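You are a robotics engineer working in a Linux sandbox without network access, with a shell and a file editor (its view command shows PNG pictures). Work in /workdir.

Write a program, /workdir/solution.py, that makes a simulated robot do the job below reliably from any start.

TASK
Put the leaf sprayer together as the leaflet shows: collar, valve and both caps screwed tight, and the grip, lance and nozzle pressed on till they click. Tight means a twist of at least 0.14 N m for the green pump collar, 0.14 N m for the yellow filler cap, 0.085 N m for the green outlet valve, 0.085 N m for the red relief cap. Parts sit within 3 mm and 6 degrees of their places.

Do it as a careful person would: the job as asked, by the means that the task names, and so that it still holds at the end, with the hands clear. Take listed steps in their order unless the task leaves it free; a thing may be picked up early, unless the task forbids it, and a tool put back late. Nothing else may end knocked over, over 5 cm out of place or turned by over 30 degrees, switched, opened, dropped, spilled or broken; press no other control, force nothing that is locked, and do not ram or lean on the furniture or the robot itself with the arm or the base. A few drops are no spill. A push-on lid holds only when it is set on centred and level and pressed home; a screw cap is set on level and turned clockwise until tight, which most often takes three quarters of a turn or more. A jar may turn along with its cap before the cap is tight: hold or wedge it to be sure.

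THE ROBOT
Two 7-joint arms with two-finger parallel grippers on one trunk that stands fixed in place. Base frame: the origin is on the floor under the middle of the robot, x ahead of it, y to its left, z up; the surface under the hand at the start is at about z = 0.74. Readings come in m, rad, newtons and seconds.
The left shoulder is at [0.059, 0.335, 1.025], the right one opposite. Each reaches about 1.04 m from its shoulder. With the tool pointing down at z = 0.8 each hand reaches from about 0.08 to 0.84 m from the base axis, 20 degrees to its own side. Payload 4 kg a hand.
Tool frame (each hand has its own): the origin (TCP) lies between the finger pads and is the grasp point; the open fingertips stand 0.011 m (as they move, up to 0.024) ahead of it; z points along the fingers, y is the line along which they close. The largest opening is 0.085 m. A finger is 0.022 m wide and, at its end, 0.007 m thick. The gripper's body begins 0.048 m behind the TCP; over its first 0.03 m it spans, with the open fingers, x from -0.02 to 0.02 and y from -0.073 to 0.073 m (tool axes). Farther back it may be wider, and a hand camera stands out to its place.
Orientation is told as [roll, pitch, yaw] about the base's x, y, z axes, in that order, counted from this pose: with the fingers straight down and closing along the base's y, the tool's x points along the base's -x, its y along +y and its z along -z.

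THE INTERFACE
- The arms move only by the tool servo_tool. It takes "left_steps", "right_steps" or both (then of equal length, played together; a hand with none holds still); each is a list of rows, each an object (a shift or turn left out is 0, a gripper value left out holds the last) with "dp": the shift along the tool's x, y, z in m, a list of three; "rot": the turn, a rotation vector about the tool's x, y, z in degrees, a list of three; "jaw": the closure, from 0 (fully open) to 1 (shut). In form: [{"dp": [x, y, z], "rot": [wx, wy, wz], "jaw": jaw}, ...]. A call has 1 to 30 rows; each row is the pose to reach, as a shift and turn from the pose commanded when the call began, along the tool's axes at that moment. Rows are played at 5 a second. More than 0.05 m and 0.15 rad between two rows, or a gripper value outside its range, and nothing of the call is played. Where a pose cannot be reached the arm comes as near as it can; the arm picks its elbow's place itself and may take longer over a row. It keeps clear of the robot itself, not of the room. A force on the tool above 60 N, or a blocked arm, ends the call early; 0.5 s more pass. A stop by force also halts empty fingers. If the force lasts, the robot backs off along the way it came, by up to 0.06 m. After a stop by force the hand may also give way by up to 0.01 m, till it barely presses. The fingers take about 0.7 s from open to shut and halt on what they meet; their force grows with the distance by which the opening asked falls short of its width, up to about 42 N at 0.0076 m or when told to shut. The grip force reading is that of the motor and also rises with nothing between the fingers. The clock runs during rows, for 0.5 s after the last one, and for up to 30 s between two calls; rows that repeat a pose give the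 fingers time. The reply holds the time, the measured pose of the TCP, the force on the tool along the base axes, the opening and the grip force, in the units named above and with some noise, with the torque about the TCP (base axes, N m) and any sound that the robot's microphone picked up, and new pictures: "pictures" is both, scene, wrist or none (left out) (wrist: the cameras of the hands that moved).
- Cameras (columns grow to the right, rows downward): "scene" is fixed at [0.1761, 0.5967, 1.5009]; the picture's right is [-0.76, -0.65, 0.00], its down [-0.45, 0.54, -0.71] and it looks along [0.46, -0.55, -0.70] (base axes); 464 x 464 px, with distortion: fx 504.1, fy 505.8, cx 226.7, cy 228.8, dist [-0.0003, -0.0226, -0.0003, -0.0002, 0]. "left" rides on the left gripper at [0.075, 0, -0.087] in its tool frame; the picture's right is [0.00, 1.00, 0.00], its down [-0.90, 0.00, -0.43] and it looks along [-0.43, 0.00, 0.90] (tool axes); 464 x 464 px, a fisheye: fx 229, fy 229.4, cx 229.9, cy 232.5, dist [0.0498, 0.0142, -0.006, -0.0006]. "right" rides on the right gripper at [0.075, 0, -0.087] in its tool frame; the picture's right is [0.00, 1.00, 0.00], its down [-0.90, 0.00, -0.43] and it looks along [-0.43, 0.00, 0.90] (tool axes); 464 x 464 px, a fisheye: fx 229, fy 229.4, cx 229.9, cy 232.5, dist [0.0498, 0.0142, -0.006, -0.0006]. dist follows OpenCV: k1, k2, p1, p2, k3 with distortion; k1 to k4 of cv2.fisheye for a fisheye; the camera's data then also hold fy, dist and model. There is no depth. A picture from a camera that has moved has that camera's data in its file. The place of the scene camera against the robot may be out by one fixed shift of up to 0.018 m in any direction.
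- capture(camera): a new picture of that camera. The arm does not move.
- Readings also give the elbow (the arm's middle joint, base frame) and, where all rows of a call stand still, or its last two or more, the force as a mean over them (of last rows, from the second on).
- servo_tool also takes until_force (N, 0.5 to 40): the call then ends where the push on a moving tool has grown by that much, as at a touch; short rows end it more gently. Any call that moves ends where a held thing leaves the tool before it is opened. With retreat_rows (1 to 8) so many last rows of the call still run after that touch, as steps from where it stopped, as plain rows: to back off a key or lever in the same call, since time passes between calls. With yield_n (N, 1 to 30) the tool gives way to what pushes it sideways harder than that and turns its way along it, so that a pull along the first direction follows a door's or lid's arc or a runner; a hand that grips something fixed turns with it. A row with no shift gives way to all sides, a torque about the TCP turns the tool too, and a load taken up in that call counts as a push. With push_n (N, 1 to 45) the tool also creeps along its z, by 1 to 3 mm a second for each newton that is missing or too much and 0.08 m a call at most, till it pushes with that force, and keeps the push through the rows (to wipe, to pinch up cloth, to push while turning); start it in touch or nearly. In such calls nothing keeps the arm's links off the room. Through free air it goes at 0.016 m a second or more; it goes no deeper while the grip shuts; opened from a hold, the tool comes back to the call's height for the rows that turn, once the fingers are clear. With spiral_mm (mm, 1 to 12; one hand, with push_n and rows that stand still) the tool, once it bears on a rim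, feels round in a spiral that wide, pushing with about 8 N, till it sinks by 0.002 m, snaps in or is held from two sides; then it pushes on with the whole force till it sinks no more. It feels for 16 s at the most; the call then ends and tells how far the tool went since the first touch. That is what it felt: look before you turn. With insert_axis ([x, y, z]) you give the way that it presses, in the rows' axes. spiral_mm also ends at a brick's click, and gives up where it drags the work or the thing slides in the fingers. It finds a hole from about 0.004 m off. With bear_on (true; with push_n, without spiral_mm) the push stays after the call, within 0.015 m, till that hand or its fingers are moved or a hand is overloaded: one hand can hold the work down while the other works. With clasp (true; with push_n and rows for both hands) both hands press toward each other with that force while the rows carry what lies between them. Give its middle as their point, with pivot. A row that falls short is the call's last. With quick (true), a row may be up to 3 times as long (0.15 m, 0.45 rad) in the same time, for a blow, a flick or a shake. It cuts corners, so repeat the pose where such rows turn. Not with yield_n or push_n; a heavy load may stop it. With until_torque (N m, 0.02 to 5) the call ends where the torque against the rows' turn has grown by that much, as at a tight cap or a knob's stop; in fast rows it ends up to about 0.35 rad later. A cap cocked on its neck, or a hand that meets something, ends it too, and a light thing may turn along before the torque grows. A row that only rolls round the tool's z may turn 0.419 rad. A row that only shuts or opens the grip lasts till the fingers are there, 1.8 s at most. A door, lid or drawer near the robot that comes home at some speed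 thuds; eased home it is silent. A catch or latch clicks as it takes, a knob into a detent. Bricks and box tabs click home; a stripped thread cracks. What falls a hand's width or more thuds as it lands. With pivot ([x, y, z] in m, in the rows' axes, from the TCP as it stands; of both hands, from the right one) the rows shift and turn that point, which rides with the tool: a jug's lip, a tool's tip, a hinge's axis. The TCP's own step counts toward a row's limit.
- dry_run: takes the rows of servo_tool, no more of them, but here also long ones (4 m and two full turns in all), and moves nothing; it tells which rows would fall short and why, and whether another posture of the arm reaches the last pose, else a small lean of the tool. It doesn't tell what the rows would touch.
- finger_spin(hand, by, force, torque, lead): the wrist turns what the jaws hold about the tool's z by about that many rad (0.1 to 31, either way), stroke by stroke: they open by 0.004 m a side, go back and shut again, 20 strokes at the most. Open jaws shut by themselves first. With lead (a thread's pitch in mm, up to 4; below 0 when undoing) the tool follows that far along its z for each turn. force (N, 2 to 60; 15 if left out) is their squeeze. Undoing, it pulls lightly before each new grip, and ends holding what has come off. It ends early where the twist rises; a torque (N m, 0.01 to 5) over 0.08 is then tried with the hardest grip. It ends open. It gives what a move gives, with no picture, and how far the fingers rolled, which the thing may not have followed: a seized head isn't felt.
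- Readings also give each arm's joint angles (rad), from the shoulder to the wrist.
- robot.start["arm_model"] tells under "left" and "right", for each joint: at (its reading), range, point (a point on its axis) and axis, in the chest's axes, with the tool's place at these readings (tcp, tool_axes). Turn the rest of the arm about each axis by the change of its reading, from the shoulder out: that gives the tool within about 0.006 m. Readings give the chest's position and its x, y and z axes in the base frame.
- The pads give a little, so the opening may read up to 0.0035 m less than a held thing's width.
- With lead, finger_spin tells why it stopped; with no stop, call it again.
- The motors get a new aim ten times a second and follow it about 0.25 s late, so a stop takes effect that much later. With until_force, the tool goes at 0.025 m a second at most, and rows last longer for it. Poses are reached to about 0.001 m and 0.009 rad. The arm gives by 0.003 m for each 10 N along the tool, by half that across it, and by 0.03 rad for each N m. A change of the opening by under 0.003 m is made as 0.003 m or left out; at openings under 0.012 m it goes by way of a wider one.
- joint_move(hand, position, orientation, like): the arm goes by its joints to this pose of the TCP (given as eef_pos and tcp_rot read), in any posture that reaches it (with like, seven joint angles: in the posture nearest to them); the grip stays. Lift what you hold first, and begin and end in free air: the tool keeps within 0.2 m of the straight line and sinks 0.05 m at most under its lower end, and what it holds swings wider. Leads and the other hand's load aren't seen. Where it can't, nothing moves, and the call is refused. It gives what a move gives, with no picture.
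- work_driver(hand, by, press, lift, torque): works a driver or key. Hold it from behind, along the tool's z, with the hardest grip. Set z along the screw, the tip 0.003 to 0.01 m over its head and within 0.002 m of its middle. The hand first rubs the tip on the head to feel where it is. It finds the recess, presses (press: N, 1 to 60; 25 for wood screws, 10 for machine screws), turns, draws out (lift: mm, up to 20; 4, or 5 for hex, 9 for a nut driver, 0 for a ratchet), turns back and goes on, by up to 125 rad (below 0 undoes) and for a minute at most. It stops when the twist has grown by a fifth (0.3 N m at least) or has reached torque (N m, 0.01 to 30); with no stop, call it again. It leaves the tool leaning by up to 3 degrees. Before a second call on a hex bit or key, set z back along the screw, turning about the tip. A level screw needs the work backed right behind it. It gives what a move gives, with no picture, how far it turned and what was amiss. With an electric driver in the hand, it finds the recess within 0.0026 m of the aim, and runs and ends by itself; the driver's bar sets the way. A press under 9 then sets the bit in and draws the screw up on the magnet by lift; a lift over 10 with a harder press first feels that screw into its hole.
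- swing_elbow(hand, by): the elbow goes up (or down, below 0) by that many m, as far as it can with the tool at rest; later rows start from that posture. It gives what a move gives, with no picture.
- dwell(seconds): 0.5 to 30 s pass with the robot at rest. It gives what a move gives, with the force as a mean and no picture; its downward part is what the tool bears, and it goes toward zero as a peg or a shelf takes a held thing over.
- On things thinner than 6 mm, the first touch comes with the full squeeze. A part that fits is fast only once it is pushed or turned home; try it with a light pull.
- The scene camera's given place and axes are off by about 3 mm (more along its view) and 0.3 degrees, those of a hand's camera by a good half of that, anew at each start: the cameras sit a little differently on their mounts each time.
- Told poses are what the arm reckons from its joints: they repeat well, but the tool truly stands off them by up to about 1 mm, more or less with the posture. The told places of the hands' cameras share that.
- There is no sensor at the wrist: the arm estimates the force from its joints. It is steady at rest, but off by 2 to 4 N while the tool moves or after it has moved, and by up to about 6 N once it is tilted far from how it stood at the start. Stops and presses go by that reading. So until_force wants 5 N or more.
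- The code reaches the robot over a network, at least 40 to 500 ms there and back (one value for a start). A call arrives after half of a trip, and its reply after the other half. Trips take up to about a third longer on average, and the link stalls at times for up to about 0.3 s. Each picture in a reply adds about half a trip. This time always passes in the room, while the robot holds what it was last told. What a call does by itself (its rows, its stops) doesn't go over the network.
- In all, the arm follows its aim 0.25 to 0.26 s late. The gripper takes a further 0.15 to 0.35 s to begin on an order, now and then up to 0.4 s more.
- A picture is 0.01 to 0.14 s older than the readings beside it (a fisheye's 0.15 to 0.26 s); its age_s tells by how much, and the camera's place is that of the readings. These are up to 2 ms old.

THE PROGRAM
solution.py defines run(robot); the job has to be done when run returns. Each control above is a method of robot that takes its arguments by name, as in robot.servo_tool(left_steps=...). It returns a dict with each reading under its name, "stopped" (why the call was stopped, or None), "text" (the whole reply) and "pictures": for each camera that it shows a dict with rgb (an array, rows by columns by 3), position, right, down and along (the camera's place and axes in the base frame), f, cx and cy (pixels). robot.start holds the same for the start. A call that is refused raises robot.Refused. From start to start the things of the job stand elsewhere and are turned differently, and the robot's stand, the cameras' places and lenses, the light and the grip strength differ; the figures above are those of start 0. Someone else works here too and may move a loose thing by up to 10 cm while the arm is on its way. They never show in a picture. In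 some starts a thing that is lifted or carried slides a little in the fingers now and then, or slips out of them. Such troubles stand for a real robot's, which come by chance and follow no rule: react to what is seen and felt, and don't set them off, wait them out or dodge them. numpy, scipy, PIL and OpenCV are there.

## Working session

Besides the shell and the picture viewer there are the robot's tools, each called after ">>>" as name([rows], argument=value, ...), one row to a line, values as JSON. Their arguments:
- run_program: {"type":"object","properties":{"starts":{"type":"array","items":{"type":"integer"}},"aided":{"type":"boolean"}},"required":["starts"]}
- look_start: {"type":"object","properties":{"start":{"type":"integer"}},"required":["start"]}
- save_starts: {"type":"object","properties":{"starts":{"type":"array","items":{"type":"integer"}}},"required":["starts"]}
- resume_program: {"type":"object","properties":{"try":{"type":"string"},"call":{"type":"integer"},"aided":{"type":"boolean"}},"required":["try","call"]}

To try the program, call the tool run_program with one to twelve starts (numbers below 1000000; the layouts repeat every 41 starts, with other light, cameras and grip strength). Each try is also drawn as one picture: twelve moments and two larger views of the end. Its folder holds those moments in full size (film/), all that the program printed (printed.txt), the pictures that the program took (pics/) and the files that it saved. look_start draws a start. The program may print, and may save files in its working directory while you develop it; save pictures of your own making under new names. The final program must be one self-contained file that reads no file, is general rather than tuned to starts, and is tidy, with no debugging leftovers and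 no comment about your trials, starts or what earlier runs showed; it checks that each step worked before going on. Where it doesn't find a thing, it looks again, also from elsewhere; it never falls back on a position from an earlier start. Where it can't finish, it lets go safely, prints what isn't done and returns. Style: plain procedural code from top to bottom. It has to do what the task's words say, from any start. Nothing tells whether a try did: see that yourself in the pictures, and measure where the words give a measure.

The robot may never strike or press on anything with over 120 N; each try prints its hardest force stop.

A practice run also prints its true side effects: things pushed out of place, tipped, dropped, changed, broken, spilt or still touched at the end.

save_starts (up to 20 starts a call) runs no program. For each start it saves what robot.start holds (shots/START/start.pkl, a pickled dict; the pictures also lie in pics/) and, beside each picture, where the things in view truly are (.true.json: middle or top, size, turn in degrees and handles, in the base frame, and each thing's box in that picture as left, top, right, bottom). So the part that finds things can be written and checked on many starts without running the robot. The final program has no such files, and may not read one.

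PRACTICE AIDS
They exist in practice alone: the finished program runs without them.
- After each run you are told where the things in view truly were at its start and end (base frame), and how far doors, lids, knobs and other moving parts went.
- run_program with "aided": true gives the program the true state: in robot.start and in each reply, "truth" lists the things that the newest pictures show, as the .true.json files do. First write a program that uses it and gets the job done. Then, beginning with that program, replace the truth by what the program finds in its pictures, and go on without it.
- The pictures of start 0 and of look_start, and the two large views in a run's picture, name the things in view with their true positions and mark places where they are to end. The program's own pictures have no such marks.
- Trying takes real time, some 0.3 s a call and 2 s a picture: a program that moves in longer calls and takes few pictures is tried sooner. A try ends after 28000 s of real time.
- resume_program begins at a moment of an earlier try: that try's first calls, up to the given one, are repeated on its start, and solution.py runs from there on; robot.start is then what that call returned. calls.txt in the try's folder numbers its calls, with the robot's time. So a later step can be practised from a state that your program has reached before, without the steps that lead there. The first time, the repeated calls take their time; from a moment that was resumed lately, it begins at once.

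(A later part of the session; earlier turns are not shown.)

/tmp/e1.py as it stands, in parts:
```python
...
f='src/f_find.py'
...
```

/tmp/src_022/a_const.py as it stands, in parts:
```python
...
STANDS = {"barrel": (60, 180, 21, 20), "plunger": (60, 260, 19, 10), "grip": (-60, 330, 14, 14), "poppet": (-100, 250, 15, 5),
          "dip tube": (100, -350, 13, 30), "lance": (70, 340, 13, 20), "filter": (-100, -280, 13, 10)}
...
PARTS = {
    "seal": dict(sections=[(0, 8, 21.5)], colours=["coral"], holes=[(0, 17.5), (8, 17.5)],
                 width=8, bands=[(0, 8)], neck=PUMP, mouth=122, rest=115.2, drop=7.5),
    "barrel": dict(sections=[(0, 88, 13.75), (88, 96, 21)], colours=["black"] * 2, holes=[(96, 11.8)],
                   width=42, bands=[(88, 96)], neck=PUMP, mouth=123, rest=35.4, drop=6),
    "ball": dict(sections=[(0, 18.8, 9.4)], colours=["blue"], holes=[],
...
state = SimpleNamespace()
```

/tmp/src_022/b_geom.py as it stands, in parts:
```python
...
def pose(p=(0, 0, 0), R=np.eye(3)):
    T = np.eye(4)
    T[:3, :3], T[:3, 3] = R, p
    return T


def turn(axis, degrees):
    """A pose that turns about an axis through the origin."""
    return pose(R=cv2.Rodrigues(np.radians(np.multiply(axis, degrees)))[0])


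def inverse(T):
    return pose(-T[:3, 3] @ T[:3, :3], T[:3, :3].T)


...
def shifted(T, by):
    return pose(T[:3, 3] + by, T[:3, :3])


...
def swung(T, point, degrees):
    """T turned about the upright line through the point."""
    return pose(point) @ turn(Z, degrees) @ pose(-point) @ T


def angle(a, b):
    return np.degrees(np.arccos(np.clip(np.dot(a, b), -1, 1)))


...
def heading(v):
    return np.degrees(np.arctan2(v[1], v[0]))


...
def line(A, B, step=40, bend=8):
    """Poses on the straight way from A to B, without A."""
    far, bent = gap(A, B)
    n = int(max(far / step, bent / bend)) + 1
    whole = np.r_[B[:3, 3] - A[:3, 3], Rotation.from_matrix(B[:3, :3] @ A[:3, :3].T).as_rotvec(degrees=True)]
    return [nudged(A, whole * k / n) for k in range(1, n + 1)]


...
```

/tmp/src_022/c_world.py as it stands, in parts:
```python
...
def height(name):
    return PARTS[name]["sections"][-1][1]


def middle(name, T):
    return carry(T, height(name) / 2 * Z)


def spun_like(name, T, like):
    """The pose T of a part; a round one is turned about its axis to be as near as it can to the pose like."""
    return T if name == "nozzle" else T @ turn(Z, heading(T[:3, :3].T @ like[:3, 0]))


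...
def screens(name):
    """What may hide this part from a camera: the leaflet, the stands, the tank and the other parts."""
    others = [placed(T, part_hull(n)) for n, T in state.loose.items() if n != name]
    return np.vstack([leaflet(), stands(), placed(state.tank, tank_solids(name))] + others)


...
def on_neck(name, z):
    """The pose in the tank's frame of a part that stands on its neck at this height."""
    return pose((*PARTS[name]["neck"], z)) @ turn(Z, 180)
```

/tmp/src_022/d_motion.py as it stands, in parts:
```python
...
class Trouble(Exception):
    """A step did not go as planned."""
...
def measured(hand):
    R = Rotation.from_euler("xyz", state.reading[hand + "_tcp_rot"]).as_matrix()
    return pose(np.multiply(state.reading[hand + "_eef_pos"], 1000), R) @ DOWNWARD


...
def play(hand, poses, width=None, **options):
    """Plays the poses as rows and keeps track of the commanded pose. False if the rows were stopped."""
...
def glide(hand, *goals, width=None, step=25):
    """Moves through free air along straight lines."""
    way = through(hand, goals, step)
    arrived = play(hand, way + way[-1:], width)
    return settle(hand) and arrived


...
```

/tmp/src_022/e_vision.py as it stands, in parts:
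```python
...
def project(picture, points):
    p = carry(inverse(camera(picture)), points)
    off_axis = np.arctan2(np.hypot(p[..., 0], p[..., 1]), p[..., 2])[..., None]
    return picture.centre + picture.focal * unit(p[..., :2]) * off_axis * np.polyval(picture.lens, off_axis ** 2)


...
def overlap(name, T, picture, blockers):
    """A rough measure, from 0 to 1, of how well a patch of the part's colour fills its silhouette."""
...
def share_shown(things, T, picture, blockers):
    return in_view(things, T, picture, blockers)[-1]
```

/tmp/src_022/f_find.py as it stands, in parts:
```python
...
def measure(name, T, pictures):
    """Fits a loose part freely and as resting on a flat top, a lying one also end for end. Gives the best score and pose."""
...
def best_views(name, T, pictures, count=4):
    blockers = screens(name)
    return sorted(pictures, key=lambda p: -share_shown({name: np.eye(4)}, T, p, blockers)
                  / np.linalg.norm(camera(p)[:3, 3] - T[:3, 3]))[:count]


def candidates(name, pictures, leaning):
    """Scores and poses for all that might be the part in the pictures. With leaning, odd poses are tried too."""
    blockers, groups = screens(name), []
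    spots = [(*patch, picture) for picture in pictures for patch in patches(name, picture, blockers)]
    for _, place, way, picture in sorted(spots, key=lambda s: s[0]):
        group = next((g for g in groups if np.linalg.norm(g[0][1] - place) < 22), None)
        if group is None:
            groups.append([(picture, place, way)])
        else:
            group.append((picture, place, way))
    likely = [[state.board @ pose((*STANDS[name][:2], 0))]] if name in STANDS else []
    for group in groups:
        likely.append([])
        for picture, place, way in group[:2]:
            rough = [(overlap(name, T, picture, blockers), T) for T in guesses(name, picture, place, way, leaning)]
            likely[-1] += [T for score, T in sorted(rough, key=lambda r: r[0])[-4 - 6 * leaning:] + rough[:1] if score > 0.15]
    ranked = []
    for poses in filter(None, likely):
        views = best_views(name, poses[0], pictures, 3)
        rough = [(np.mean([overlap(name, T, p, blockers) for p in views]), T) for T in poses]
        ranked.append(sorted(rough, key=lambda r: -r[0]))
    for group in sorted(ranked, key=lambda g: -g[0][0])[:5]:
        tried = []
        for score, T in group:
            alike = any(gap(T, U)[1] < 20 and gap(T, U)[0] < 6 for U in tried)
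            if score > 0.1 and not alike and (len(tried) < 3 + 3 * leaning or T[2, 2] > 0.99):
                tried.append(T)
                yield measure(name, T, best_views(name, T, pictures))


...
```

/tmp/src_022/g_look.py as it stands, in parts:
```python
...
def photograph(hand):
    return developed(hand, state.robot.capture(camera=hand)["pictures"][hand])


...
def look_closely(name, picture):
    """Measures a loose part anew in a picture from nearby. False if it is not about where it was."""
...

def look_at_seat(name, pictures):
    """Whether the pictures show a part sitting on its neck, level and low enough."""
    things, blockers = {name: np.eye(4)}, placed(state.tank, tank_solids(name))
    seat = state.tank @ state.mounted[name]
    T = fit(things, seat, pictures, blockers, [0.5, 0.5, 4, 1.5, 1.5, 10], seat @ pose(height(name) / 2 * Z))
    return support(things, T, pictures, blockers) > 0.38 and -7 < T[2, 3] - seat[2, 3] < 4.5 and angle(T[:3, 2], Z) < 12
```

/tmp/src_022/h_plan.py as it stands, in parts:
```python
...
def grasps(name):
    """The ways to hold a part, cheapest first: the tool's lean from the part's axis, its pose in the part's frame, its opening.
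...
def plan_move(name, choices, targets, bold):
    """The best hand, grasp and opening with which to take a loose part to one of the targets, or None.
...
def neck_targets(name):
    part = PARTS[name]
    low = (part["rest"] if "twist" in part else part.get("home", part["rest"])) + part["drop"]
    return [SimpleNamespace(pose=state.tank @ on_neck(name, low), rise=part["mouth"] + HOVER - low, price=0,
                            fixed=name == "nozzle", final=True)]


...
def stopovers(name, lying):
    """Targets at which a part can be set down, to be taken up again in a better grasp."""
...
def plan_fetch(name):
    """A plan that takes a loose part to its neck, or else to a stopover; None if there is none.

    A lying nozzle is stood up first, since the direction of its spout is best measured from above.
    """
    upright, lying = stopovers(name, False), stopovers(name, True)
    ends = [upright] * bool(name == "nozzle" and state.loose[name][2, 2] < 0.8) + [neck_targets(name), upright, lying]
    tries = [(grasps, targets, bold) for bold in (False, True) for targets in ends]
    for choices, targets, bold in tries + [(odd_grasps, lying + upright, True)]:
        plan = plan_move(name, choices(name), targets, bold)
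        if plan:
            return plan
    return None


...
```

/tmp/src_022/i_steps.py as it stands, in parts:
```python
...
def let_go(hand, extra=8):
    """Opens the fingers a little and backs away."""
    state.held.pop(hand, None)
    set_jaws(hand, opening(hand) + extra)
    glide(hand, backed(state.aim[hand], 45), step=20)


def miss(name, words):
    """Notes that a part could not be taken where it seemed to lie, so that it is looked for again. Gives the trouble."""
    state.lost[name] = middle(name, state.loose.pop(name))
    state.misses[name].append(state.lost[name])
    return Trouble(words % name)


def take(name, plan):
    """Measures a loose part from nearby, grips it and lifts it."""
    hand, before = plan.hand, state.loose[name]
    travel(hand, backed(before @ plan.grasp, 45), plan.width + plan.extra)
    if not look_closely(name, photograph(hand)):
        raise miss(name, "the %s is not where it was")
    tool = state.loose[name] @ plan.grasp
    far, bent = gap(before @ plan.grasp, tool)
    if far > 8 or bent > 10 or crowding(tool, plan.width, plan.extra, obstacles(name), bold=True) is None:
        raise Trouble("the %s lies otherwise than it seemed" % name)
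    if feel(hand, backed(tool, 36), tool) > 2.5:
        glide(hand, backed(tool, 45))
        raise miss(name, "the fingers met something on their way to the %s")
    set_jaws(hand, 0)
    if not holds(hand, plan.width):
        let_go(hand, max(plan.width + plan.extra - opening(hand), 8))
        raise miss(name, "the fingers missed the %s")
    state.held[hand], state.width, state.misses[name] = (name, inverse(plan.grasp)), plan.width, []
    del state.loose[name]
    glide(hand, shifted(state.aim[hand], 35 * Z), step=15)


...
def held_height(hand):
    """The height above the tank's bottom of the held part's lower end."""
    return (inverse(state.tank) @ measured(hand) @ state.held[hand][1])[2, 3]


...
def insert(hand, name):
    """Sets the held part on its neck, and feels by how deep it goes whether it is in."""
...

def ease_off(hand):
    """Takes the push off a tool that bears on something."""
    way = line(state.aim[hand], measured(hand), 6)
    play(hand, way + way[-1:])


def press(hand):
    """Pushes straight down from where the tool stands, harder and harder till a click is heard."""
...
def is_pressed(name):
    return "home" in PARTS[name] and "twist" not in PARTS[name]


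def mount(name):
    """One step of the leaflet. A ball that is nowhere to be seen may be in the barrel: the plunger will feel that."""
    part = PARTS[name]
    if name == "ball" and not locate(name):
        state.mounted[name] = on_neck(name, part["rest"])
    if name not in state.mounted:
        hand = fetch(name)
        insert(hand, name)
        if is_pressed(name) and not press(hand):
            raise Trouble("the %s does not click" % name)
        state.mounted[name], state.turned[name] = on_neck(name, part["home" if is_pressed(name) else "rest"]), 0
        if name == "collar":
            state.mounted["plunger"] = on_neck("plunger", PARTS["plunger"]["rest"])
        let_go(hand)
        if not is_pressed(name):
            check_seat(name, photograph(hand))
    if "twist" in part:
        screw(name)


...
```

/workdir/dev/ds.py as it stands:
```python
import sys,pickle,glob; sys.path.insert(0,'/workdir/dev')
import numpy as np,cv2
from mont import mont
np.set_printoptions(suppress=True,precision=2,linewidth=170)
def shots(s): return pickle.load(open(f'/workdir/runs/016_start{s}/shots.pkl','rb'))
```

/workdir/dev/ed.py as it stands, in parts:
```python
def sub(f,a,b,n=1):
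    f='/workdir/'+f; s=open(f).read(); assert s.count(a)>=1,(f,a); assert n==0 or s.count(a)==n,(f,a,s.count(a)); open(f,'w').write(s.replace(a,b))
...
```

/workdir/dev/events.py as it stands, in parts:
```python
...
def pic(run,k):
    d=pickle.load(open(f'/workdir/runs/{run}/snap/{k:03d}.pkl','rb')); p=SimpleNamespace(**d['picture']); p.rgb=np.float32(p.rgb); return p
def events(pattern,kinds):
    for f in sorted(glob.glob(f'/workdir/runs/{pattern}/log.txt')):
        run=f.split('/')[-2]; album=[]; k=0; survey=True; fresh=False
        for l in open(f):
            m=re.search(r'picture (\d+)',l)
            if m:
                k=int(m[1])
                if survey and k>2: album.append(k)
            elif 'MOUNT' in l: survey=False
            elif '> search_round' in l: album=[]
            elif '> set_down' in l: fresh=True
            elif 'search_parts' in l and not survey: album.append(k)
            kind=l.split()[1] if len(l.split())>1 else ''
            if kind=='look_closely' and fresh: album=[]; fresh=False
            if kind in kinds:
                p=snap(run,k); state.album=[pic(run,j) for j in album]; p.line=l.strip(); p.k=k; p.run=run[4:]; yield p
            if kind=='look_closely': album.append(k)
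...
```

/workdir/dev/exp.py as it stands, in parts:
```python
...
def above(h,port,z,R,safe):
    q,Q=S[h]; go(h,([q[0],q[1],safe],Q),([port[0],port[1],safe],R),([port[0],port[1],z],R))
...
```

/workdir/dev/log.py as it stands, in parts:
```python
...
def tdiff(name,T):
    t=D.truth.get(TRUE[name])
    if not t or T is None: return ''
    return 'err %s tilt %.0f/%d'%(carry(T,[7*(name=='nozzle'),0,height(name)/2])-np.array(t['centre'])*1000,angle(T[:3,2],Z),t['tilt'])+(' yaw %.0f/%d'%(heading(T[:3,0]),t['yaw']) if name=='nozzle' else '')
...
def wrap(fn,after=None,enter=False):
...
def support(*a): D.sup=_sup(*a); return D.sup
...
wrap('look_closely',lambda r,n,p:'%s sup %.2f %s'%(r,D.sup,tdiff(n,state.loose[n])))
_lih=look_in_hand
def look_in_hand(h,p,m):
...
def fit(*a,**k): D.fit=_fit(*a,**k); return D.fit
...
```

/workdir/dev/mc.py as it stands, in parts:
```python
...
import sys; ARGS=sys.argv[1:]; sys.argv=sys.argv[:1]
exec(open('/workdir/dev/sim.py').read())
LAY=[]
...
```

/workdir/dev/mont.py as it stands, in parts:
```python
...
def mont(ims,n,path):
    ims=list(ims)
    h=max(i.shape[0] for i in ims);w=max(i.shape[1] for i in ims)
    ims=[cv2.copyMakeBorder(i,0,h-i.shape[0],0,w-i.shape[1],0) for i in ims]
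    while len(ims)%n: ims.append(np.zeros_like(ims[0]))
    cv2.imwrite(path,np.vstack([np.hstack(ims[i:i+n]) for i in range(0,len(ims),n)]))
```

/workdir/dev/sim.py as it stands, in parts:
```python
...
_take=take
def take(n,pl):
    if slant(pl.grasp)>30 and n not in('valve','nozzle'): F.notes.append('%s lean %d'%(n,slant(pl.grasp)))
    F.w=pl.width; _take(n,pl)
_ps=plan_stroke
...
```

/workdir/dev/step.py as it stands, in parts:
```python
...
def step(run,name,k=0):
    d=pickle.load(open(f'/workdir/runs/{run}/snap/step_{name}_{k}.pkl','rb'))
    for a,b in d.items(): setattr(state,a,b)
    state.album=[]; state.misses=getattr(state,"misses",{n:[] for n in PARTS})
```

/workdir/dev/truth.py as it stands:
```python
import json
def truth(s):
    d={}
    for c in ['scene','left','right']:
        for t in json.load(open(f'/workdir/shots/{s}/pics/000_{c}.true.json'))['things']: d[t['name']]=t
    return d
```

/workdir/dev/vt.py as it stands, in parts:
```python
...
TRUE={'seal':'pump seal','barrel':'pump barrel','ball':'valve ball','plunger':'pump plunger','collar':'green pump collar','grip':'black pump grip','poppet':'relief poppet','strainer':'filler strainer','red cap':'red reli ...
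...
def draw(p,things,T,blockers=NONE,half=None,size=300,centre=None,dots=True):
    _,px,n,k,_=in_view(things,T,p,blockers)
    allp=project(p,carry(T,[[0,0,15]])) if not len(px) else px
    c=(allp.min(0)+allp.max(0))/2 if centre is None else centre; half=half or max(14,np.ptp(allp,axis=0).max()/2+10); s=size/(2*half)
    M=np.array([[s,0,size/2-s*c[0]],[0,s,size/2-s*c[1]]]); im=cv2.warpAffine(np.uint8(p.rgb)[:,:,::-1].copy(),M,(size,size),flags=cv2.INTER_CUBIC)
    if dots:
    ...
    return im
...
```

```bash
cd /workdir && cat dev/step.py && python - <<'E'
import sys; sys.path.insert(0,'dev')
from ed import *
sub('src/h_plan.py','''    """A plan that takes a loose part to its neck, or else to a stopover; None if there is none.

    A lying nozzle is stood up first, since the direction of its spout is best measured from above.
    """
    upright, lying = stopovers(name, False), stopovers(name, True)
    ends = [upright] * bool(name == "nozzle" and state.loose[name][2, 2] < 0.8) + [neck_targets(name), upright, lying]
    tries = [(grasps, targets, bold) for bold in (False, True) for targets in ends]
''','''    """A plan that takes a loose part to its neck, or else to a stopover; None if there is none."""
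    upright, lying = stopovers(name, False), stopovers(name, True)
    tries = [(grasps, targets, bold) for bold in (False, True) for targets in (neck_targets(name), upright, lying)]
''')
sub('src/i_steps.py','''def take(name, plan):
    """Measures a loose part from nearby, grips it and lifts it."""''','''def take(name, plan, look):
    """Measures a loose part from nearby and grips it."""''')
sub('src/i_steps.py','''    if not look_closely(name, photograph(hand)):
        raise miss(name, "the %s is not where it was")''','''    if not look(name, photograph(hand)):
        raise miss(name, "the %s is not where it was")''')
sub('src/i_steps.py','''    del state.loose[name]
    glide(hand, shifted(state.aim[hand], 35 * Z), step=15)
''','''    del state.loose[name]
''')
sub('src/i_steps.py','''        take(name, plan)
        if plan.targets''','''        take(name, plan, look_closely)
        glide(plan.hand, shifted(state.aim[plan.hand], 35 * Z), step=15)
        if plan.targets''')
sub('src/i_steps.py','''def ease_off(hand):''','''def aim_spout(hand):
    """Lets go of the nozzle on the lance, takes it anew from above and turns its spout the right way. Gives the hand.

    The nozzle may have rolled as it was picked up, and the fingers may hide its spout.
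    """
    name = "nozzle"
    state.loose[name] = state.tank @ on_neck(name, held_height(hand))
    let_go(hand)
    plan = plan_move(name, grasps(name), neck_targets(name), False) or plan_move(name, grasps(name), neck_targets(name), True)
    if plan is None:
        raise Trouble("no hand can turn the nozzle")
    take(name, plan, look_at_spout)
    tool, held = state.aim[plan.hand], measured(plan.hand) @ inverse(plan.grasp)
    way = line(tool, swung(tool, held[:3, 3], heading(-state.tank[:3, 0]) - heading(held[:3, 0])), 2, 3)
    play(plan.hand, way + way[-1:])
    return plan.hand


def ease_off(hand):''')
sub('src/i_steps.py','''        if is_pressed(name) and not press(hand):''','''        if name == "nozzle" and not state.clicked:
            hand = aim_spout(hand)
        if is_pressed(name) and not press(hand):''')
sub('src/g_look.py','''def look_at_seat(name, pictures):''','''def look_at_spout(name, picture):
    """Measures which way the nozzle points as it rests on the lance. False if it is not there."""
    T, things, blockers = state.loose[name], {name: np.eye(4)}, screens(name)
    fits = [fit(things, T @ turn(Z, by), [picture], blockers, [2, 2, 0.5, 0.1, 0.1, 15]) for by in range(0, 360, 20)]
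    score, state.loose[name] = max(((support(things, U, [picture], blockers), U) for U in fits), key=lambda f: f[0])
    return score > 0.45


def look_at_seat(name, pictures):''')
sub('src/f_find.py','''if name in STANDS else []
''','''if name in STANDS else []
    likely += [[state.tank @ on_neck(name, PARTS[name]["rest"])]] if name == "nozzle" and "filter" in state.mounted else []
''')
sub('dev/log.py',"_lih=look_in_hand","wrap('look_at_spout',lambda r,n,p:'%s sup %.2f %s exact yaw %.1f'%(r,support({n:np.eye(4)},state.loose[n],[p],screens(n)),tdiff(n,state.loose[n]),heading(state.loose[n][:3,0])))\n_lih=look_in_hand")
sub('dev/sim.py','def take(n,pl):','def look_at_spout(n,p): return True\ndef take(n,pl,lk):')
sub('dev/sim.py','_take(n,pl)','_take(n,pl,lk)')
E
dev/show.sh 022_start38 'MOUNT grip' 'MOUNT poppet' | grep -vE "^ *[0-9.]+ #" | head -70
```

```text
exec(open('/workdir/dev/events.py').read())
def step(run,name,k=0):
    d=pickle.load(open(f'/workdir/runs/{run}/snap/step_{name}_{k}.pkl','rb'))
    for a,b in d.items(): setattr(state,a,b)
    state.album=[]; state.misses=getattr(state,"misses",{n:[] for n in PARTS})
 290.3 === MOUNT grip call 151
 290.3 plan_move None
 290.3 plan_move None
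 290.3 plan_move left slant 66 lean 120 w 40+16 cpu 5.6
 303.9 look_closely True sup 0.52 err [-0.2 -1.8 5.3] tilt 172/0
 303.9 TROUBLE in take the grip lies otherwise than it seemed
 308.8 track_tank True sup 0.85 at [653.7 0.4 746.6] -4.8 err [1. -1.1 -2. ] -0.8
 308.8 === MOUNT grip call 155
 308.8 plan_move None
 308.8 plan_move None
 308.8 plan_move left slant 53 lean 135 w 40+9 cpu 7.0
 321.0 look_closely True sup 0.62 err [0.2 -2.2 5.9] tilt 179/0
 334.6 look_in_hand sup 0.51 moved [0.6 0. 0.4] [0. 0. 0.] err [3.9 3.8 -3. ] tilt 90/91 | before err [3.7 3.9 -2.3] tilt 90/91
 340.7 look_closely True sup 0.62 err [5.7 5.6 -2.4] tilt 100/90
 340.7 plan_move left slant 44 lean 56 w 40+16
 350.0 look_closely True sup 0.69 err [7.4 8. -2.2] tilt 90/90
 350.0 TROUBLE in take the grip lies otherwise than it seemed
 355.5 track_tank True sup 0.84 at [655.3 0.1 748.4] -4.9 err [2.5 -1.4 -0.2] -0.9
 355.5 === MOUNT grip call 171
 355.5 plan_move left slant 45 lean 45 w 40+16
 361.0 look_closely True sup 0.70 err [7.3 8.3 -2.2] tilt 90/90
 373.2 look_in_hand sup 0.46 moved [-1.5 -0.1 1.1] [0. -0. 0.] err [-0. -1.1 -10.6] tilt 0/180 | before err [-0.2 -1.3 -8.7] tilt 0/180
 373.2 track_tank True sup 0.90 at [653.2 -0.2 748.1] -4.9 err [0.5 -1.6 -0.5] -0.9
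 377.2 lower z 156.6
 384.0 press False
 396.0 track_tank True sup 0.86 at [653.5 0.3 747.4] -4.7 err [0.7 -1.2 -1.2] -0.7
 396.0 === MOUNT grip call 189
 398.2 track_tank True sup 0.67 at [653. -0.2 748.6] -4.6 err [0.3 -1.6 -0. ] -0.6
 398.2 search_parts missing []
 405.2 track_tank False sup 0.00 at [653. -0.2 748.6] -4.6 err [0.3 -1.6 -0. ] -0.6
 405.2 search_parts missing [] cpu 1.2
 405.2 plan_move None
 405.2 plan_move None
 405.2 plan_move left slant 45 lean 135 w 40+16 cpu 1.2
 414.1 look_closely True sup 0.49 err [-0. -0.2 -3.8] tilt 180/180
 414.1 TROUBLE in take the grip lies otherwise than it seemed
 418.5 track_tank True sup 0.85 at [654.1 -0.2 747.6] -4.9 err [1.3 -1.7 -1. ] -0.9
 418.5 === MOUNT grip call 198
 418.5 plan_move None
 418.5 plan_move None
 418.5 plan_move left slant 45 lean 135 w 40+16 cpu 2.0
 425.9 look_closely True sup 0.50 err [-0.1 -0. -3.7] tilt 180/180
 439.0 look_in_hand sup 0.52 moved [-1.1 -0.1 -4. ] [0. 1.2 -0. ] err [0.2 -0.3 1. ] tilt 89/90 | before err [-2.3 -3.1 -1.1] tilt 90/90
 440.2 look_in_hand sup 0.56 moved [0.2 -0.1 -0. ] [-0.1 0. 0.1] err [0.3 -0.2 0.8] tilt 90/91 | before err [0.3 -0.1 0.6] tilt 90/91
 446.2 look_closely True sup 0.43 err [1.2 -1.4 0. ] tilt 90/90
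 446.2 plan_move left slant 47 lean 45 w 40+16
 452.8 look_closely True sup 0.69 err [-0.1 -1.7 -2.4] tilt 91/90
 452.8 TROUBLE in take the grip lies otherwise than it seemed
 458.7 track_tank True sup 0.87 at [654.3 -0.6 748.2] -4.9 err [1.5 -2.1 -0.4] -0.9
 458.7 === MOUNT grip call 215
 458.7 plan_move left slant 46 lean 45 w 40+16
 464.8 look_closely True sup 0.67 err [-0.1 -2.4 -2. ] tilt 90/90
 477.0 look_in_hand sup 0.73 moved [-2.2 -0.3 -0.8] [-0. -0. -0.] err [0.5 -0.3 -0.5] tilt 0/1 | before err [-0.5 -2.2 0.5] tilt 0/1
 477.0 track_tank True sup 0.89 at [653.1 -0.3 748. ] -4.9 err [0.3 -1.7 -0.6] -0.9
 481.1 lower z 156.0
 486.3 press True
 488.9 === MOUNT poppet call 228
```

```bash
cd /workdir && cat dev/pics.py; cat dev/e_close.py; cat dev/e_all.py; cat dev/snap.py; grep -nE "picture|search_parts" runs/022_start38/log.txt | head -22
```

```text
"""pics.py run:pattern ... : shows the pictures taken just before log lines that match, with the model drawn in."""
import sys,re; sys.path.insert(0,'/workdir/dev')
exec(open('/workdir/dev/snap.py').read()); from mont import mont
def before(run,pat):
    k=None;out=[]
    for l in open(f'/workdir/runs/{run}/log.txt'):
        m=re.search(r'picture (\d+)',l)
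        if m: k=int(m[1])
        elif re.search(pat,l): out.append((k,l.strip()))
    return out
def state_of(p,name):
    for h,(n,H) in state.held.items():
        if n==name: return measured(h)@H,NONE
    if name in state.loose: return state.loose[name],screens(name)
    if name in state.mounted: return state.tank@state.mounted[name],NONE
    return None,None
if __name__=='__main__':
    ims=[]
    for a in sys.argv[1:]:
        run,pat=a.split(':',1)
        ks=[(int(k),'') for k in pat.split(',')] if re.fullmatch(r'[\d,]+',pat) else before(run,pat)
        for k,l in ks:
            p=snap(run,k); print(run,k,l[:150]); T,B=state_of(p,p.step)
            im=cv2.resize(np.uint8(p.rgb)[:,:,::-1].copy(),(320,320),interpolation=cv2.INTER_AREA); ims.append(label(im,f'{run[4:]} {k} {p.step}'))
            if T is not None:
                _,px,*_=in_view({p.step:np.eye(4)},T,p,B); c=project(p,middle(p.step,T))
                ims.append(draw(p,{p.step:np.eye(4)},T,B,size=320,half=max(50,np.ptp(px,axis=0).max()/2+20) if len(px) else 80,centre=c))
            else: ims.append(np.zeros((320,320,3),np.uint8))
    mont(ims,4,'/tmp/m.png')
exec(open('/workdir/dev/events.py').read())
if len(sys.argv)>2: exec(open(sys.argv[2]).read())
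rows=[]
for p in events(sys.argv[1],['look_closely']):
    n=p.step; t=p.truth.get(TRUE[n])
    if not t: continue
    e0,tl0,tt=err(n,state.loose[n],t)
    if np.linalg.norm(e0)>25: continue
    ok=look_closely(n,p); e,tl,tt=err(n,state.loose[n],t)
    if n=='ball': tl=tt=0
    s=support({n:np.eye(4)},state.loose[n],[p],screens(n))
    size=np.linalg.norm(e)-2.3*(n=='valve')
    rows.append((size,abs(tl-tt),ok,s))
    if not ok or size>2.4 or abs(tl-tt)>3.5: print(p.run,p.k,n,ok,'sup %.2f'%s,e,'tilt %.0f/%d'%(tl,tt),'from',e0,'%.0f'%tl0)
r=np.array(rows,float); print(len(r),'err',np.percentile(r[:,0],[50,80,90,97]).round(2).tolist(),'tilt',np.percentile(r[:,1],[90,97]).round(1).tolist(),'fails',(r[:,2]==0).sum())
"""e_all.py pattern [patch]: the whole survey search on logged pictures against the truth."""
exec(open('/workdir/dev/step.py').read())
if len(sys.argv)>2: exec(open(sys.argv[2]).read())
for d in sorted(glob.glob('/workdir/runs/%s/snap/step_seal_0.pkl'%sys.argv[1])):
    run=d.split('/')[3]; step(run,'seal'); ks=[int(k) for k in re.findall(r'picture (\d+)',open(f'/workdir/runs/{run}/log.txt').read().split('MOUNT')[0])][2:]
    P=[pic(run,k) for k in ks]; truth={}
    for k in [1,2]+ks: truth.update(pickle.load(open(f'/workdir/runs/{run}/snap/{k:03d}.pkl','rb'))['truth'])
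    state.loose={}; state.misses={n:[] for n in PARTS}; t=time.time(); search_parts(list(PARTS),P); out=[]
    for n in PARTS:
        if n not in state.loose: out.append('MISSING '+n)
        elif TRUE[n] in truth:
            e,a,b=err(n,state.loose[n],truth[TRUE[n]])
            if np.linalg.norm(e)>4.5+2*(n=='valve') or abs(a-b)>8 and n not in('ball','seal'): out.append('%s %s %.0f/%d'%(n,e.round(),a,b))
    print(run,'%.0fs'%(time.time()-t),*out,flush=True)
exec(open('/workdir/dev/vt.py').read())
def snap(run,k):
    d=pickle.load(open(f'/workdir/runs/{run}/snap/{k:03d}.pkl','rb'))
    for a,b in d.items():
        if a not in('picture','truth','step'): setattr(state,a,b)
    p=SimpleNamespace(**d['picture']); p.rgb=np.float32(p.rgb); p.truth=d['truth']; p.step=d['step']; state.album=[]; return p
2:   0.0  picture 1
3:   0.0  picture 2
7:   6.2  picture 3
10:   9.6  picture 4
13:  12.8  picture 5
17:  14.8  picture 6
19:  17.1  picture 7
21:  19.2  picture 8
23:  21.6  picture 9
27:  29.6  picture 10
30:  33.0  picture 11
34:  40.0  picture 12
38:  41.9  picture 13
40:  44.2  picture 14
42:  46.3  picture 15
44:  48.9  picture 16
45:  48.9  search_parts missing [] cpu 69.7
50:  81.0  picture 17
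56:  83.4   picture 18
61:  85.2  picture 19
63:  85.2  search_parts missing [] cpu 0.1
65:  90.1  picture 20
```

```bash
cd /workdir && python dev/pics.py "022_start38:look_closely.*tilt (172|179|100|90|180|91)/(0|90|180)" | tail -3
```

```text
022_start38 72 452.8  look_closely True sup 0.69 err [-0.1 -1.7 -2.4] tilt 91/90 cpu 0.2
022_start38 74 464.8  look_closely True sup 0.67 err [-0.1 -2.4 -2. ] tilt 90/90 cpu 0.2
022_start38 168 1081.1  look_closely True sup 0.84 err [-1.8  0.  -0.4] tilt 90/90 yaw -146/-146 cpu 0.8
```

View /tmp/m.png

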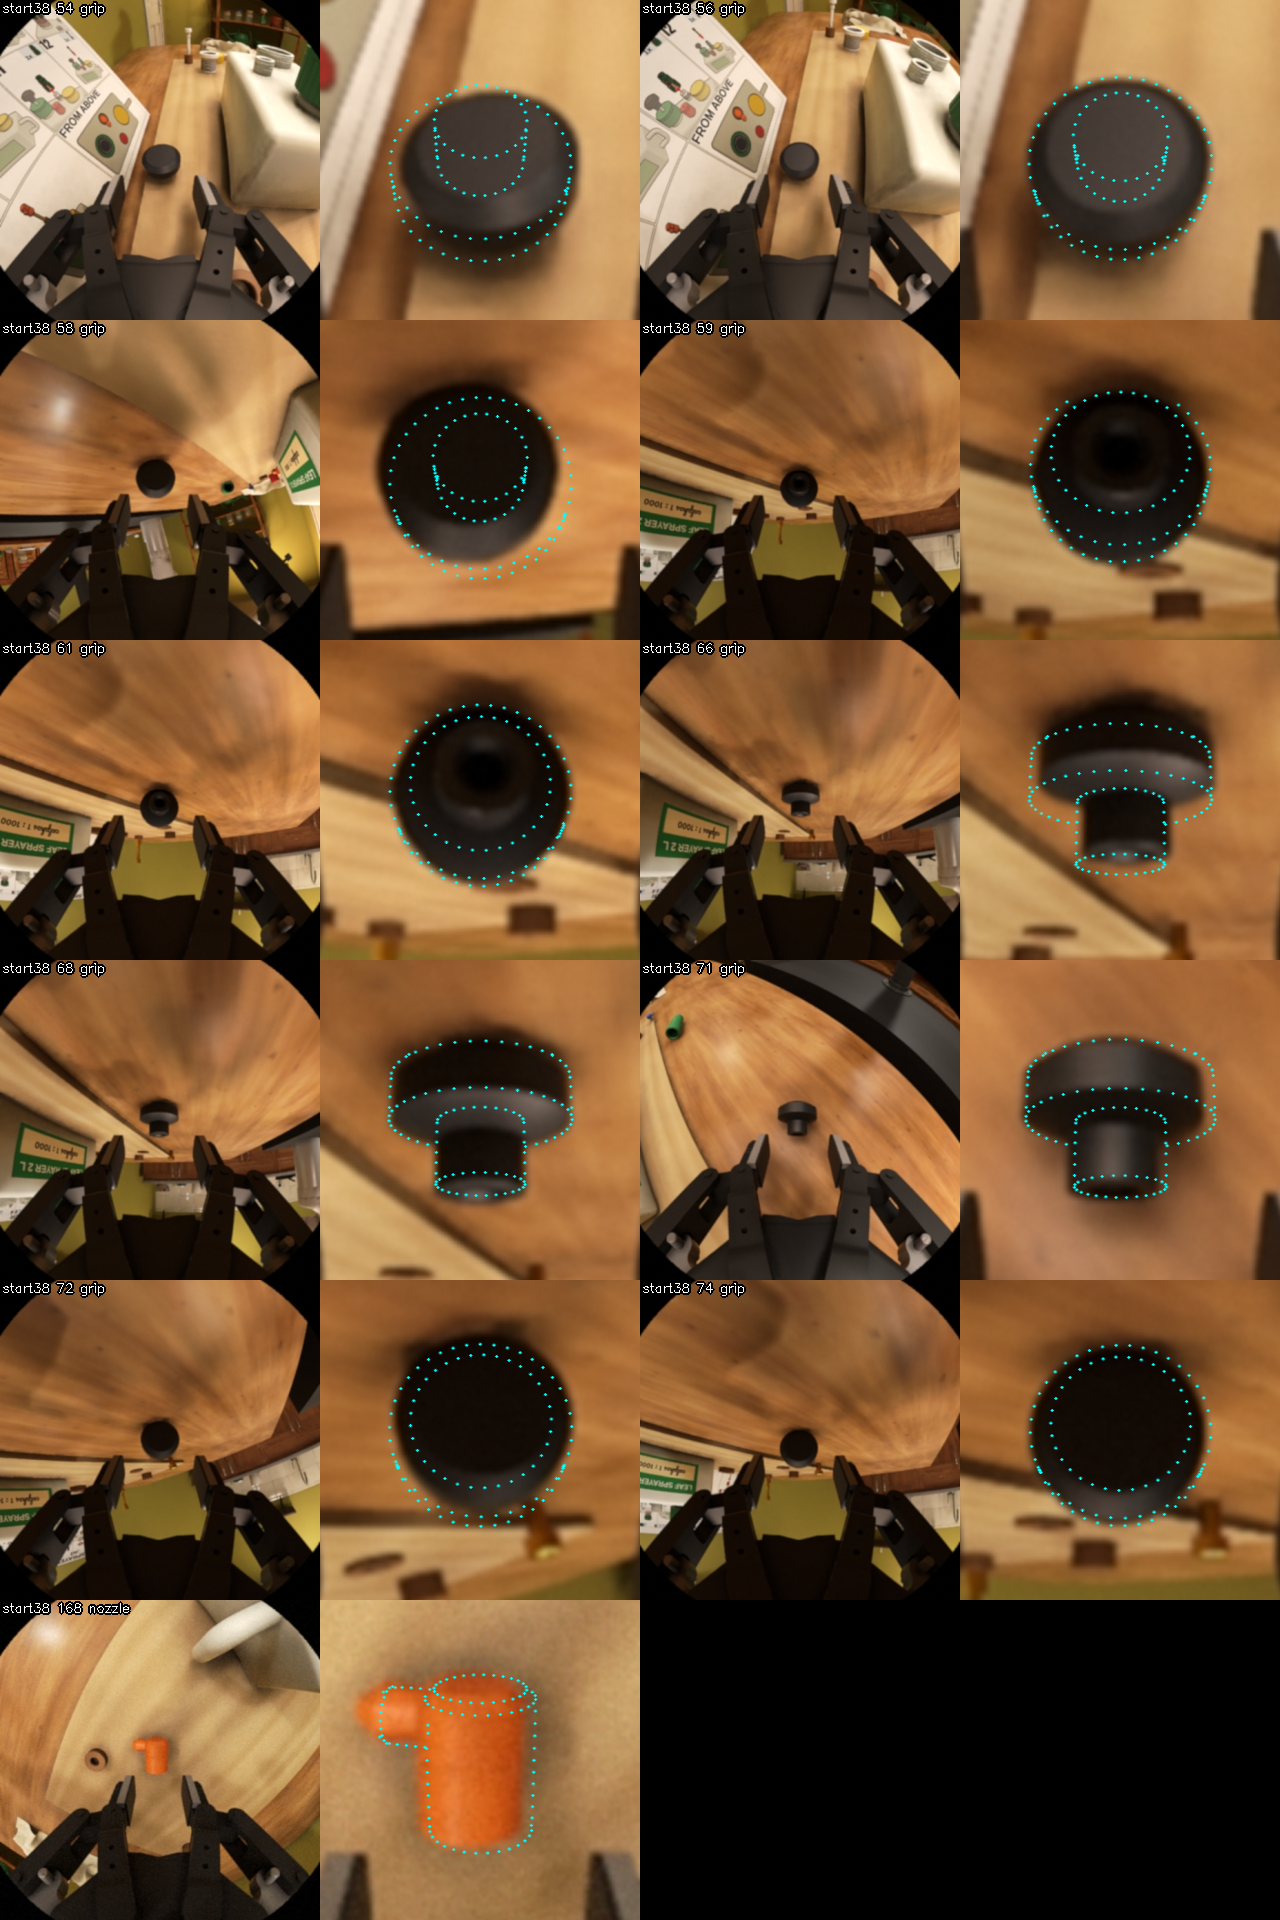

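```bash
cd /workdir && cat dev/vt.py && cat > /tmp/q.py <<'E'
exec(open('/workdir/dev/step.py').read())
run='022_start38'; step(run,'seal'); P=[pic(run,k) for k in range(3,17)]
T0=state.loose.pop('grip'); print(middle('grip',T0),angle(T0[:3,2],Z)); keep=state.loose; state.loose={}
for s,T in candidates('grip',P,False): print('%.2f'%s,middle('grip',T),'%.0f'%angle(T[:3,2],Z))
U=pose((792,59,748.6)); V=best_views('grip',U,P); print([p.id for p in V],[round(share_shown({'grip':np.eye(4)},U,p,screens('grip')),2) for p in V])
s,U=measure('grip',U,V); print(s,middle('grip',U),angle(U[:3,2],Z))
ims=[]
for T in (T0,U):
    for p in V: ims.append(draw(p,{'grip':np.eye(4)},T,screens('grip'),size=320,half=40,centre=project(p,middle('grip',U))))
mont(ims,4,'/tmp/m.png')
import truth as TR,collections
c=collections.defaultdict(collections.Counter)
for n in range(41):
    for k,t in TR.truth(n).items(): c[k][int(round(t.get('tilt',0)/15)*15)]+=1
for k in c: print(k,dict(c[k]))
E
python /tmp/q.py
```

```text
exec(open('/workdir/dev/ds.py').read())
import time
for f in sorted(glob.glob('/workdir/src/[a-z]_*.py')): exec(compile(open(f).read(),f,'exec'))
TRUE={'seal':'pump seal','barrel':'pump barrel','ball':'valve ball','plunger':'pump plunger','collar':'green pump collar','grip':'black pump grip','poppet':'relief poppet','strainer':'filler strainer','red cap':'red relief cap','yellow cap':'yellow filler cap','dip tube':'dip tube','valve':'green outlet valve','lance':'brass lance','filter':'nozzle filter','nozzle':'orange nozzle'}
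def reset():
    state.mount={h:np.eye(4) for h in HANDS}; state.white={h:np.float32([215,210,198]) for h in HANDS}
    state.shunned={h:[] for h in HANDS}; state.misses={n:[] for n in PARTS}; state.loose={}; state.mounted={}; state.held={}; state.tank=state.board=None
def load_set(s):
    reset(); S=shots(s); P=[]
    for sh in S:
        state.reading=sh['reading']; p=developed(sh['hand'],sh['pic']); p.tag=sh['tag']; p.truth={t['name']:t for t in sh['truth']}; P.append(p)
    return P
def true_tank(P):
    t=[p.truth['sprayer tank'] for p in P if 'sprayer tank' in p.truth][0]
    return pose(np.array([*t['centre'][:2],0])*1000+[0,25.5,BOARD_TOP])
NONE=np.zeros((0,16))
def draw(p,things,T,blockers=NONE,half=None,size=300,centre=None,dots=True):
    _,px,n,k,_=in_view(things,T,p,blockers)
    allp=project(p,carry(T,[[0,0,15]])) if not len(px) else px
    c=(allp.min(0)+allp.max(0))/2 if centre is None else centre; half=half or max(14,np.ptp(allp,axis=0).max()/2+10); s=size/(2*half)
    M=np.array([[s,0,size/2-s*c[0]],[0,s,size/2-s*c[1]]]); im=cv2.warpAffine(np.uint8(p.rgb)[:,:,::-1].copy(),M,(size,size),flags=cv2.INTER_CUBIC)
    if dots:
        for q,kk in zip(px,k): cv2.circle(im,tuple(np.round((q@M[:,:2].T+M[:,2])*16).astype(int).tolist()),14,(0,255,255) if kk=='edge' else (255,0,255) if kk=='hole' else (255,255,0),-1,cv2.LINE_AA,4)
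    return im
def label(im,t): cv2.putText(im,t,(2,12),0,.42,(0,0,0),3); cv2.putText(im,t,(2,12),0,.42,(255,255,255),1); return im
def prepared(s):
    P=load_set(s); K=true_tank(P)
    for h in HANDS:
        V=[p for p in P if p.tag=='tank' and p.hand==h]
        if not V: continue
        state.tank=state.board=fit({'tank':np.eye(4)},K,V,NONE,[15,15,.5,.1,.1,8],reaches=(8,5,3,2,1.5),calibrate=True); balance_white(V)
    return P
def truth_of(p_list,name):
    return [p.truth[TRUE[name]] for p in p_list if TRUE[name] in p.truth][-1]
def err(name,T,t):
    c=carry(T,[7*(name=='nozzle'),0,height(name)/2]); return c-np.array(t['centre'])*1000, angle(T[:3,2],Z), t['tilt']
reset()
[793.9  57.9 769.2] 172.16001982363613
0.60 [793.9  57.9 769.2] 172
0.59 [796.8  57.  762.7] 38
0.52 [793.6  57.2 763.1] 0
0.48 [658.4 -60.8 854.9] 22
0.38 [660.3 -58.5 858.1] 0
0.47 [658.2 -58.7 855.1] 26
0.21 [671.7 356.7 764.9] 53
0.21 [678.6 356.4 768.6] 90
0.21 [672.3 356.  768.6] 90
0.24 [ 698.4 -261.9  764.9] 53
0.24 [ 697.2 -262.   764.9] 53
0.25 [ 701.4 -259.6  764.9] 53
0.23 [ 699.  -260.   763.1] 0
0.20 [ 698.5 -291.1  768.6] 90
0.21 [ 700.9 -286.4  763.1] 0
0.17 [ 703.6 -289.5  764.9] 53
[12, 4, 10, 5] [np.float64(1.0), np.float64(1.0), np.float64(1.0), np.float64(1.0)]
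0.5230485552581121 [793.6  57.3 763.1] 0.0026855494491437627
pump seal {15: 11, 30: 1, 0: 29}
pump barrel {0: 36, 90: 5}
valve ball {0: 39, 30: 1, 90: 1}
pump plunger {0: 41}
filler strainer {0: 30, 90: 11}
dip tube {0: 41}
nozzle filter {0: 40, 180: 1}
relief poppet {0: 41}
green pump collar {0: 35, 15: 6}
black pump grip {60: 1, 0: 39}
yellow filler cap {0: 36, 15: 5}
green outlet valve {90: 37, 105: 3, 75: 1}
brass lance {0: 41}
orange nozzle {0: 7, 90: 32, 105: 1, 75: 1}
red relief cap {0: 35, 90: 5, 30: 1}
sprayer tank {0: 41}
sprayer board {0: 1}
```

View /tmp/m.png

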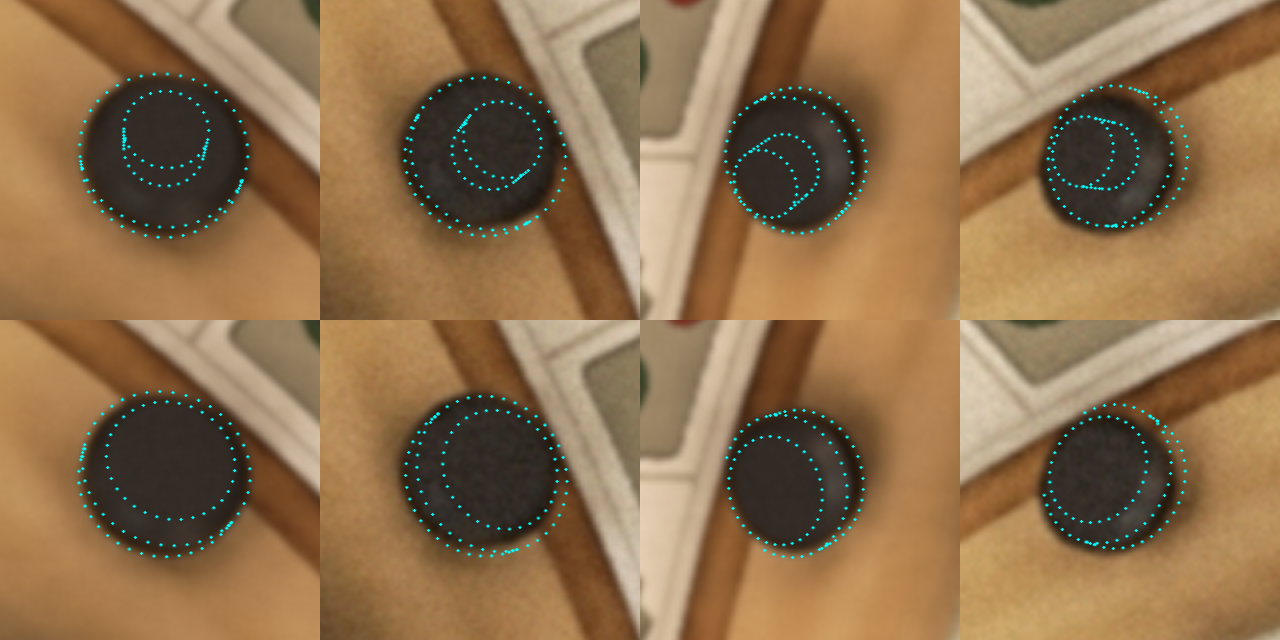

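```bash
cd /workdir && cat > /tmp/p1.py <<'E'
def look_closely(name, picture):
    T, things, blockers = state.loose[name], {name: np.eye(4)}, screens(name)
    earlier = [p for p in best_views(name, T, state.album, 3) if support(things, T, [p], blockers) > 0.4]
    state.album.append(picture)
    starts = [T] + [pose(middle(name, T) - height(name) / 2 * Z)] * bool(T[2, 2] < 0.97)
    fits=[measure(name, U, [picture] + earlier) for U in starts]
    if len(fits)>1 and angle(fits[0][1][:3,2],fits[1][1][:3,2])>15 and fits[1][0]>fits[0][0]-.08: print('   ALT',picture.run,picture.k,name,len(earlier),['%.2f/%.0f'%(s,angle(U[:3,2],Z)) for s,U in fits],picture.truth[TRUE[name]]['tilt'])
    T = max(fits, key=lambda f: f[0])[1]
    T = fit(things, T, [picture], blockers, [1.5, 1.5, 0.1, 0.3, 0.3, 3], pose(middle(name, T)), (3, 2, 1.5))
    if support(things, T, [picture], blockers) + overlap(name, T, picture, blockers) / 2 < 0.58:
        return False
    state.loose[name] = spun_like(name, T, state.loose[name])
    return True
E
sed -i 's/state.album=\[pic(run,j) for j in album\];/state.album=[pic(run,j) for j in album]; state.misses=getattr(state,"misses",{n:[] for n in PARTS});/' dev/events.py
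(timeout 560 python dev/e_close.py '022_*' /tmp/p1.py > /tmp/o1.txt 2>&1 &) ; timeout 560 python dev/e_close.py '021_*' /tmp/p1.py > /tmp/o2.txt 2>&1; sleep 5; cat /tmp/o1.txt /tmp/o2.txt
```

```text
start21 136 filter False sup 0.22 [-2.5 -4.7  2.5] tilt 180/74 from [-2.5 -4.7  2.5] 180
start21 143 nozzle True sup 0.77 [ 0.9 -1.4 -1.9] tilt 72/74 from [-0.4  0.6 -0.9] 73
start30 31 collar True sup 0.71 [ 0.8 -1.5 -2.5] tilt 1/0 from [ 0.3 -1.8 -0.5] 0
start31 17 seal True sup 0.90 [-0.8  0.1 -2.3] tilt 20/21 from [-2.6 -0.1 -4.4] 20
start35 55 strainer True sup 0.61 [-2.5  1.5  0.8] tilt 83/83 from [-1.1  0.8  0.9] 83
start35 59 strainer True sup 0.72 [-1.9  2.8  0.9] tilt 83/83 from [-2.   0.2  0.9] 83
start35 107 dip tube True sup 0.51 [-0.9  2.3 -0.4] tilt 0/0 from [-1.4  2.1 -0.4] 0
start35 145 nozzle True sup 0.67 [-1.6  1.9 -0.1] tilt 90/90 from [-1.4  1.   0.3] 90
start38 24 barrel True sup 0.56 [ 2.2 -0.9 -0.4] tilt 0/0 from [ 0.1 -1.  -0.4] 0
   ALT start38 54 grip 0 ['0.48/172', '0.51/0'] 0
   ALT start38 56 grip 1 ['0.53/179', '0.57/2'] 0
start38 58 grip True sup 0.59 [ 5.7  5.6 -2.4] tilt 100/90 from [ 6.   2.7 -0. ] 90
start38 59 grip True sup 0.69 [ 7.4  8.  -2.2] tilt 90/90 from [ 5.7  5.6 -2.4] 100
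start38 61 grip True sup 0.71 [ 7.3  8.3 -2.2] tilt 90/90 from [ 7.4  8.  -2.2] 90
start38 66 grip True sup 0.49 [-0.  -0.2 -3.8] tilt 180/180 from [ 1.2 -0.9  0.5] 180
start38 68 grip True sup 0.51 [-0.1 -0.  -3.7] tilt 180/180 from [-0.  -0.2 -3.8] 180
   ALT start38 72 grip 1 ['0.44/91', '0.36/17'] 90
start38 72 grip True sup 0.68 [-0.1 -1.7 -2.4] tilt 91/90 from [ 1.2 -1.4  0. ] 90
start38 74 grip True sup 0.67 [-0.1 -2.4 -2. ] tilt 90/90 from [-0.1 -1.7 -2.4] 91
start39 33 collar True sup 0.81 [-1.4 -0.1 -1.9] tilt 12/12 from [-0.8  0.3 -2.8] 12
start39 55 poppet True sup 0.70 [-1.1  0.2 -3.1] tilt 2/0 from [-0.8  0.9 -2.9] 1
start40 56 strainer True sup 0.92 [-0.1 -0.4 -2.5] tilt 0/0 from [-0.1  0.3 -1.8] 0
171 err [1.18, 1.81, 2.41, 3.7] tilt [0.2, 1.9] fails 1
start14 103 yellow cap True sup 0.75 [ 0.3  0.2 -2.7] tilt 1/0 from [ 1.1  0.3 -0.5] 0
start21 66 poppet False sup 0.18 [ 7.4 -0.7  9.7] tilt 165/46 from [ 7.4 -0.7  9.7] 165
start21 69 poppet False sup 0.23 [5.9 0.3 9.6] tilt 180/46 from [5.9 0.3 9.6] 180
start21 72 poppet False sup 0.19 [ 2.6 -0.2  9.6] tilt 171/46 from [ 2.6 -0.2  9.6] 171
start21 103 poppet True sup 0.63 [ 8.5 -1.4  8.8] tilt 25/46 from [10.7 -4.6  9.5] 19
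start23 70 strainer True sup 0.62 [-1.   0.  -2.6] tilt 2/0 from [-0.2  0.4 -0.5] 0
start23 117 dip tube True sup 0.89 [-0.7  0.5 -3.4] tilt 1/0 from [-0.2  0.9 -0.4] 0
start24 61 grip True sup 0.73 [-2.3 -1.6 -0.1] tilt 90/90 from [-0.7  1.1  0. ] 90
start24 146 filter True sup 0.73 [ 0.   1.7 -0.8] tilt 175/180 from [0.5 1.6 0.1] 180
start24 150 filter True sup 0.60 [-4.3 -2.9  0.9] tilt 90/74 from [ 4.4 -9.6  8.3] 90
start24 151 filter True sup 0.52 [1.6 2.7 0.9] tilt 90/74 from [-4.3 -2.9  0.9] 90
start25 17 seal True sup 0.70 [-1.9 -0.9 -4.1] tilt 12/13 from [-0.1  0.4 -1.2] 13
start25 19 seal True sup 0.73 [-2.6 -1.  -4. ] tilt 11/13 from [-3.2 -0.7 -5. ] 0
start25 154 filter True sup 0.65 [-3.6 -0.8  0.5] tilt 90/74 from [-2.5 -2.5  0.5] 90
start25 157 filter True sup 0.65 [1.2 1.1 0.9] tilt 90/74 from [ 0.3 -0.4  0.9] 90
start28 117 dip tube True sup 0.63 [0.8 3.1 1.9] tilt 87/90 from [ -2.2 -12.6   1.9] 87
start28 119 dip tube True sup 0.44 [0.5 3.4 2.8] tilt 90/90 from [0.8 3.1 1.9] 87
start4 20 seal True sup 0.75 [-0.5  0.4 -0. ] tilt 0/180 from [-2.1  2.4 -0. ] 0
203 err [1.1, 1.75, 2.08, 4.57] tilt [1.6, 16.0] fails 3
```

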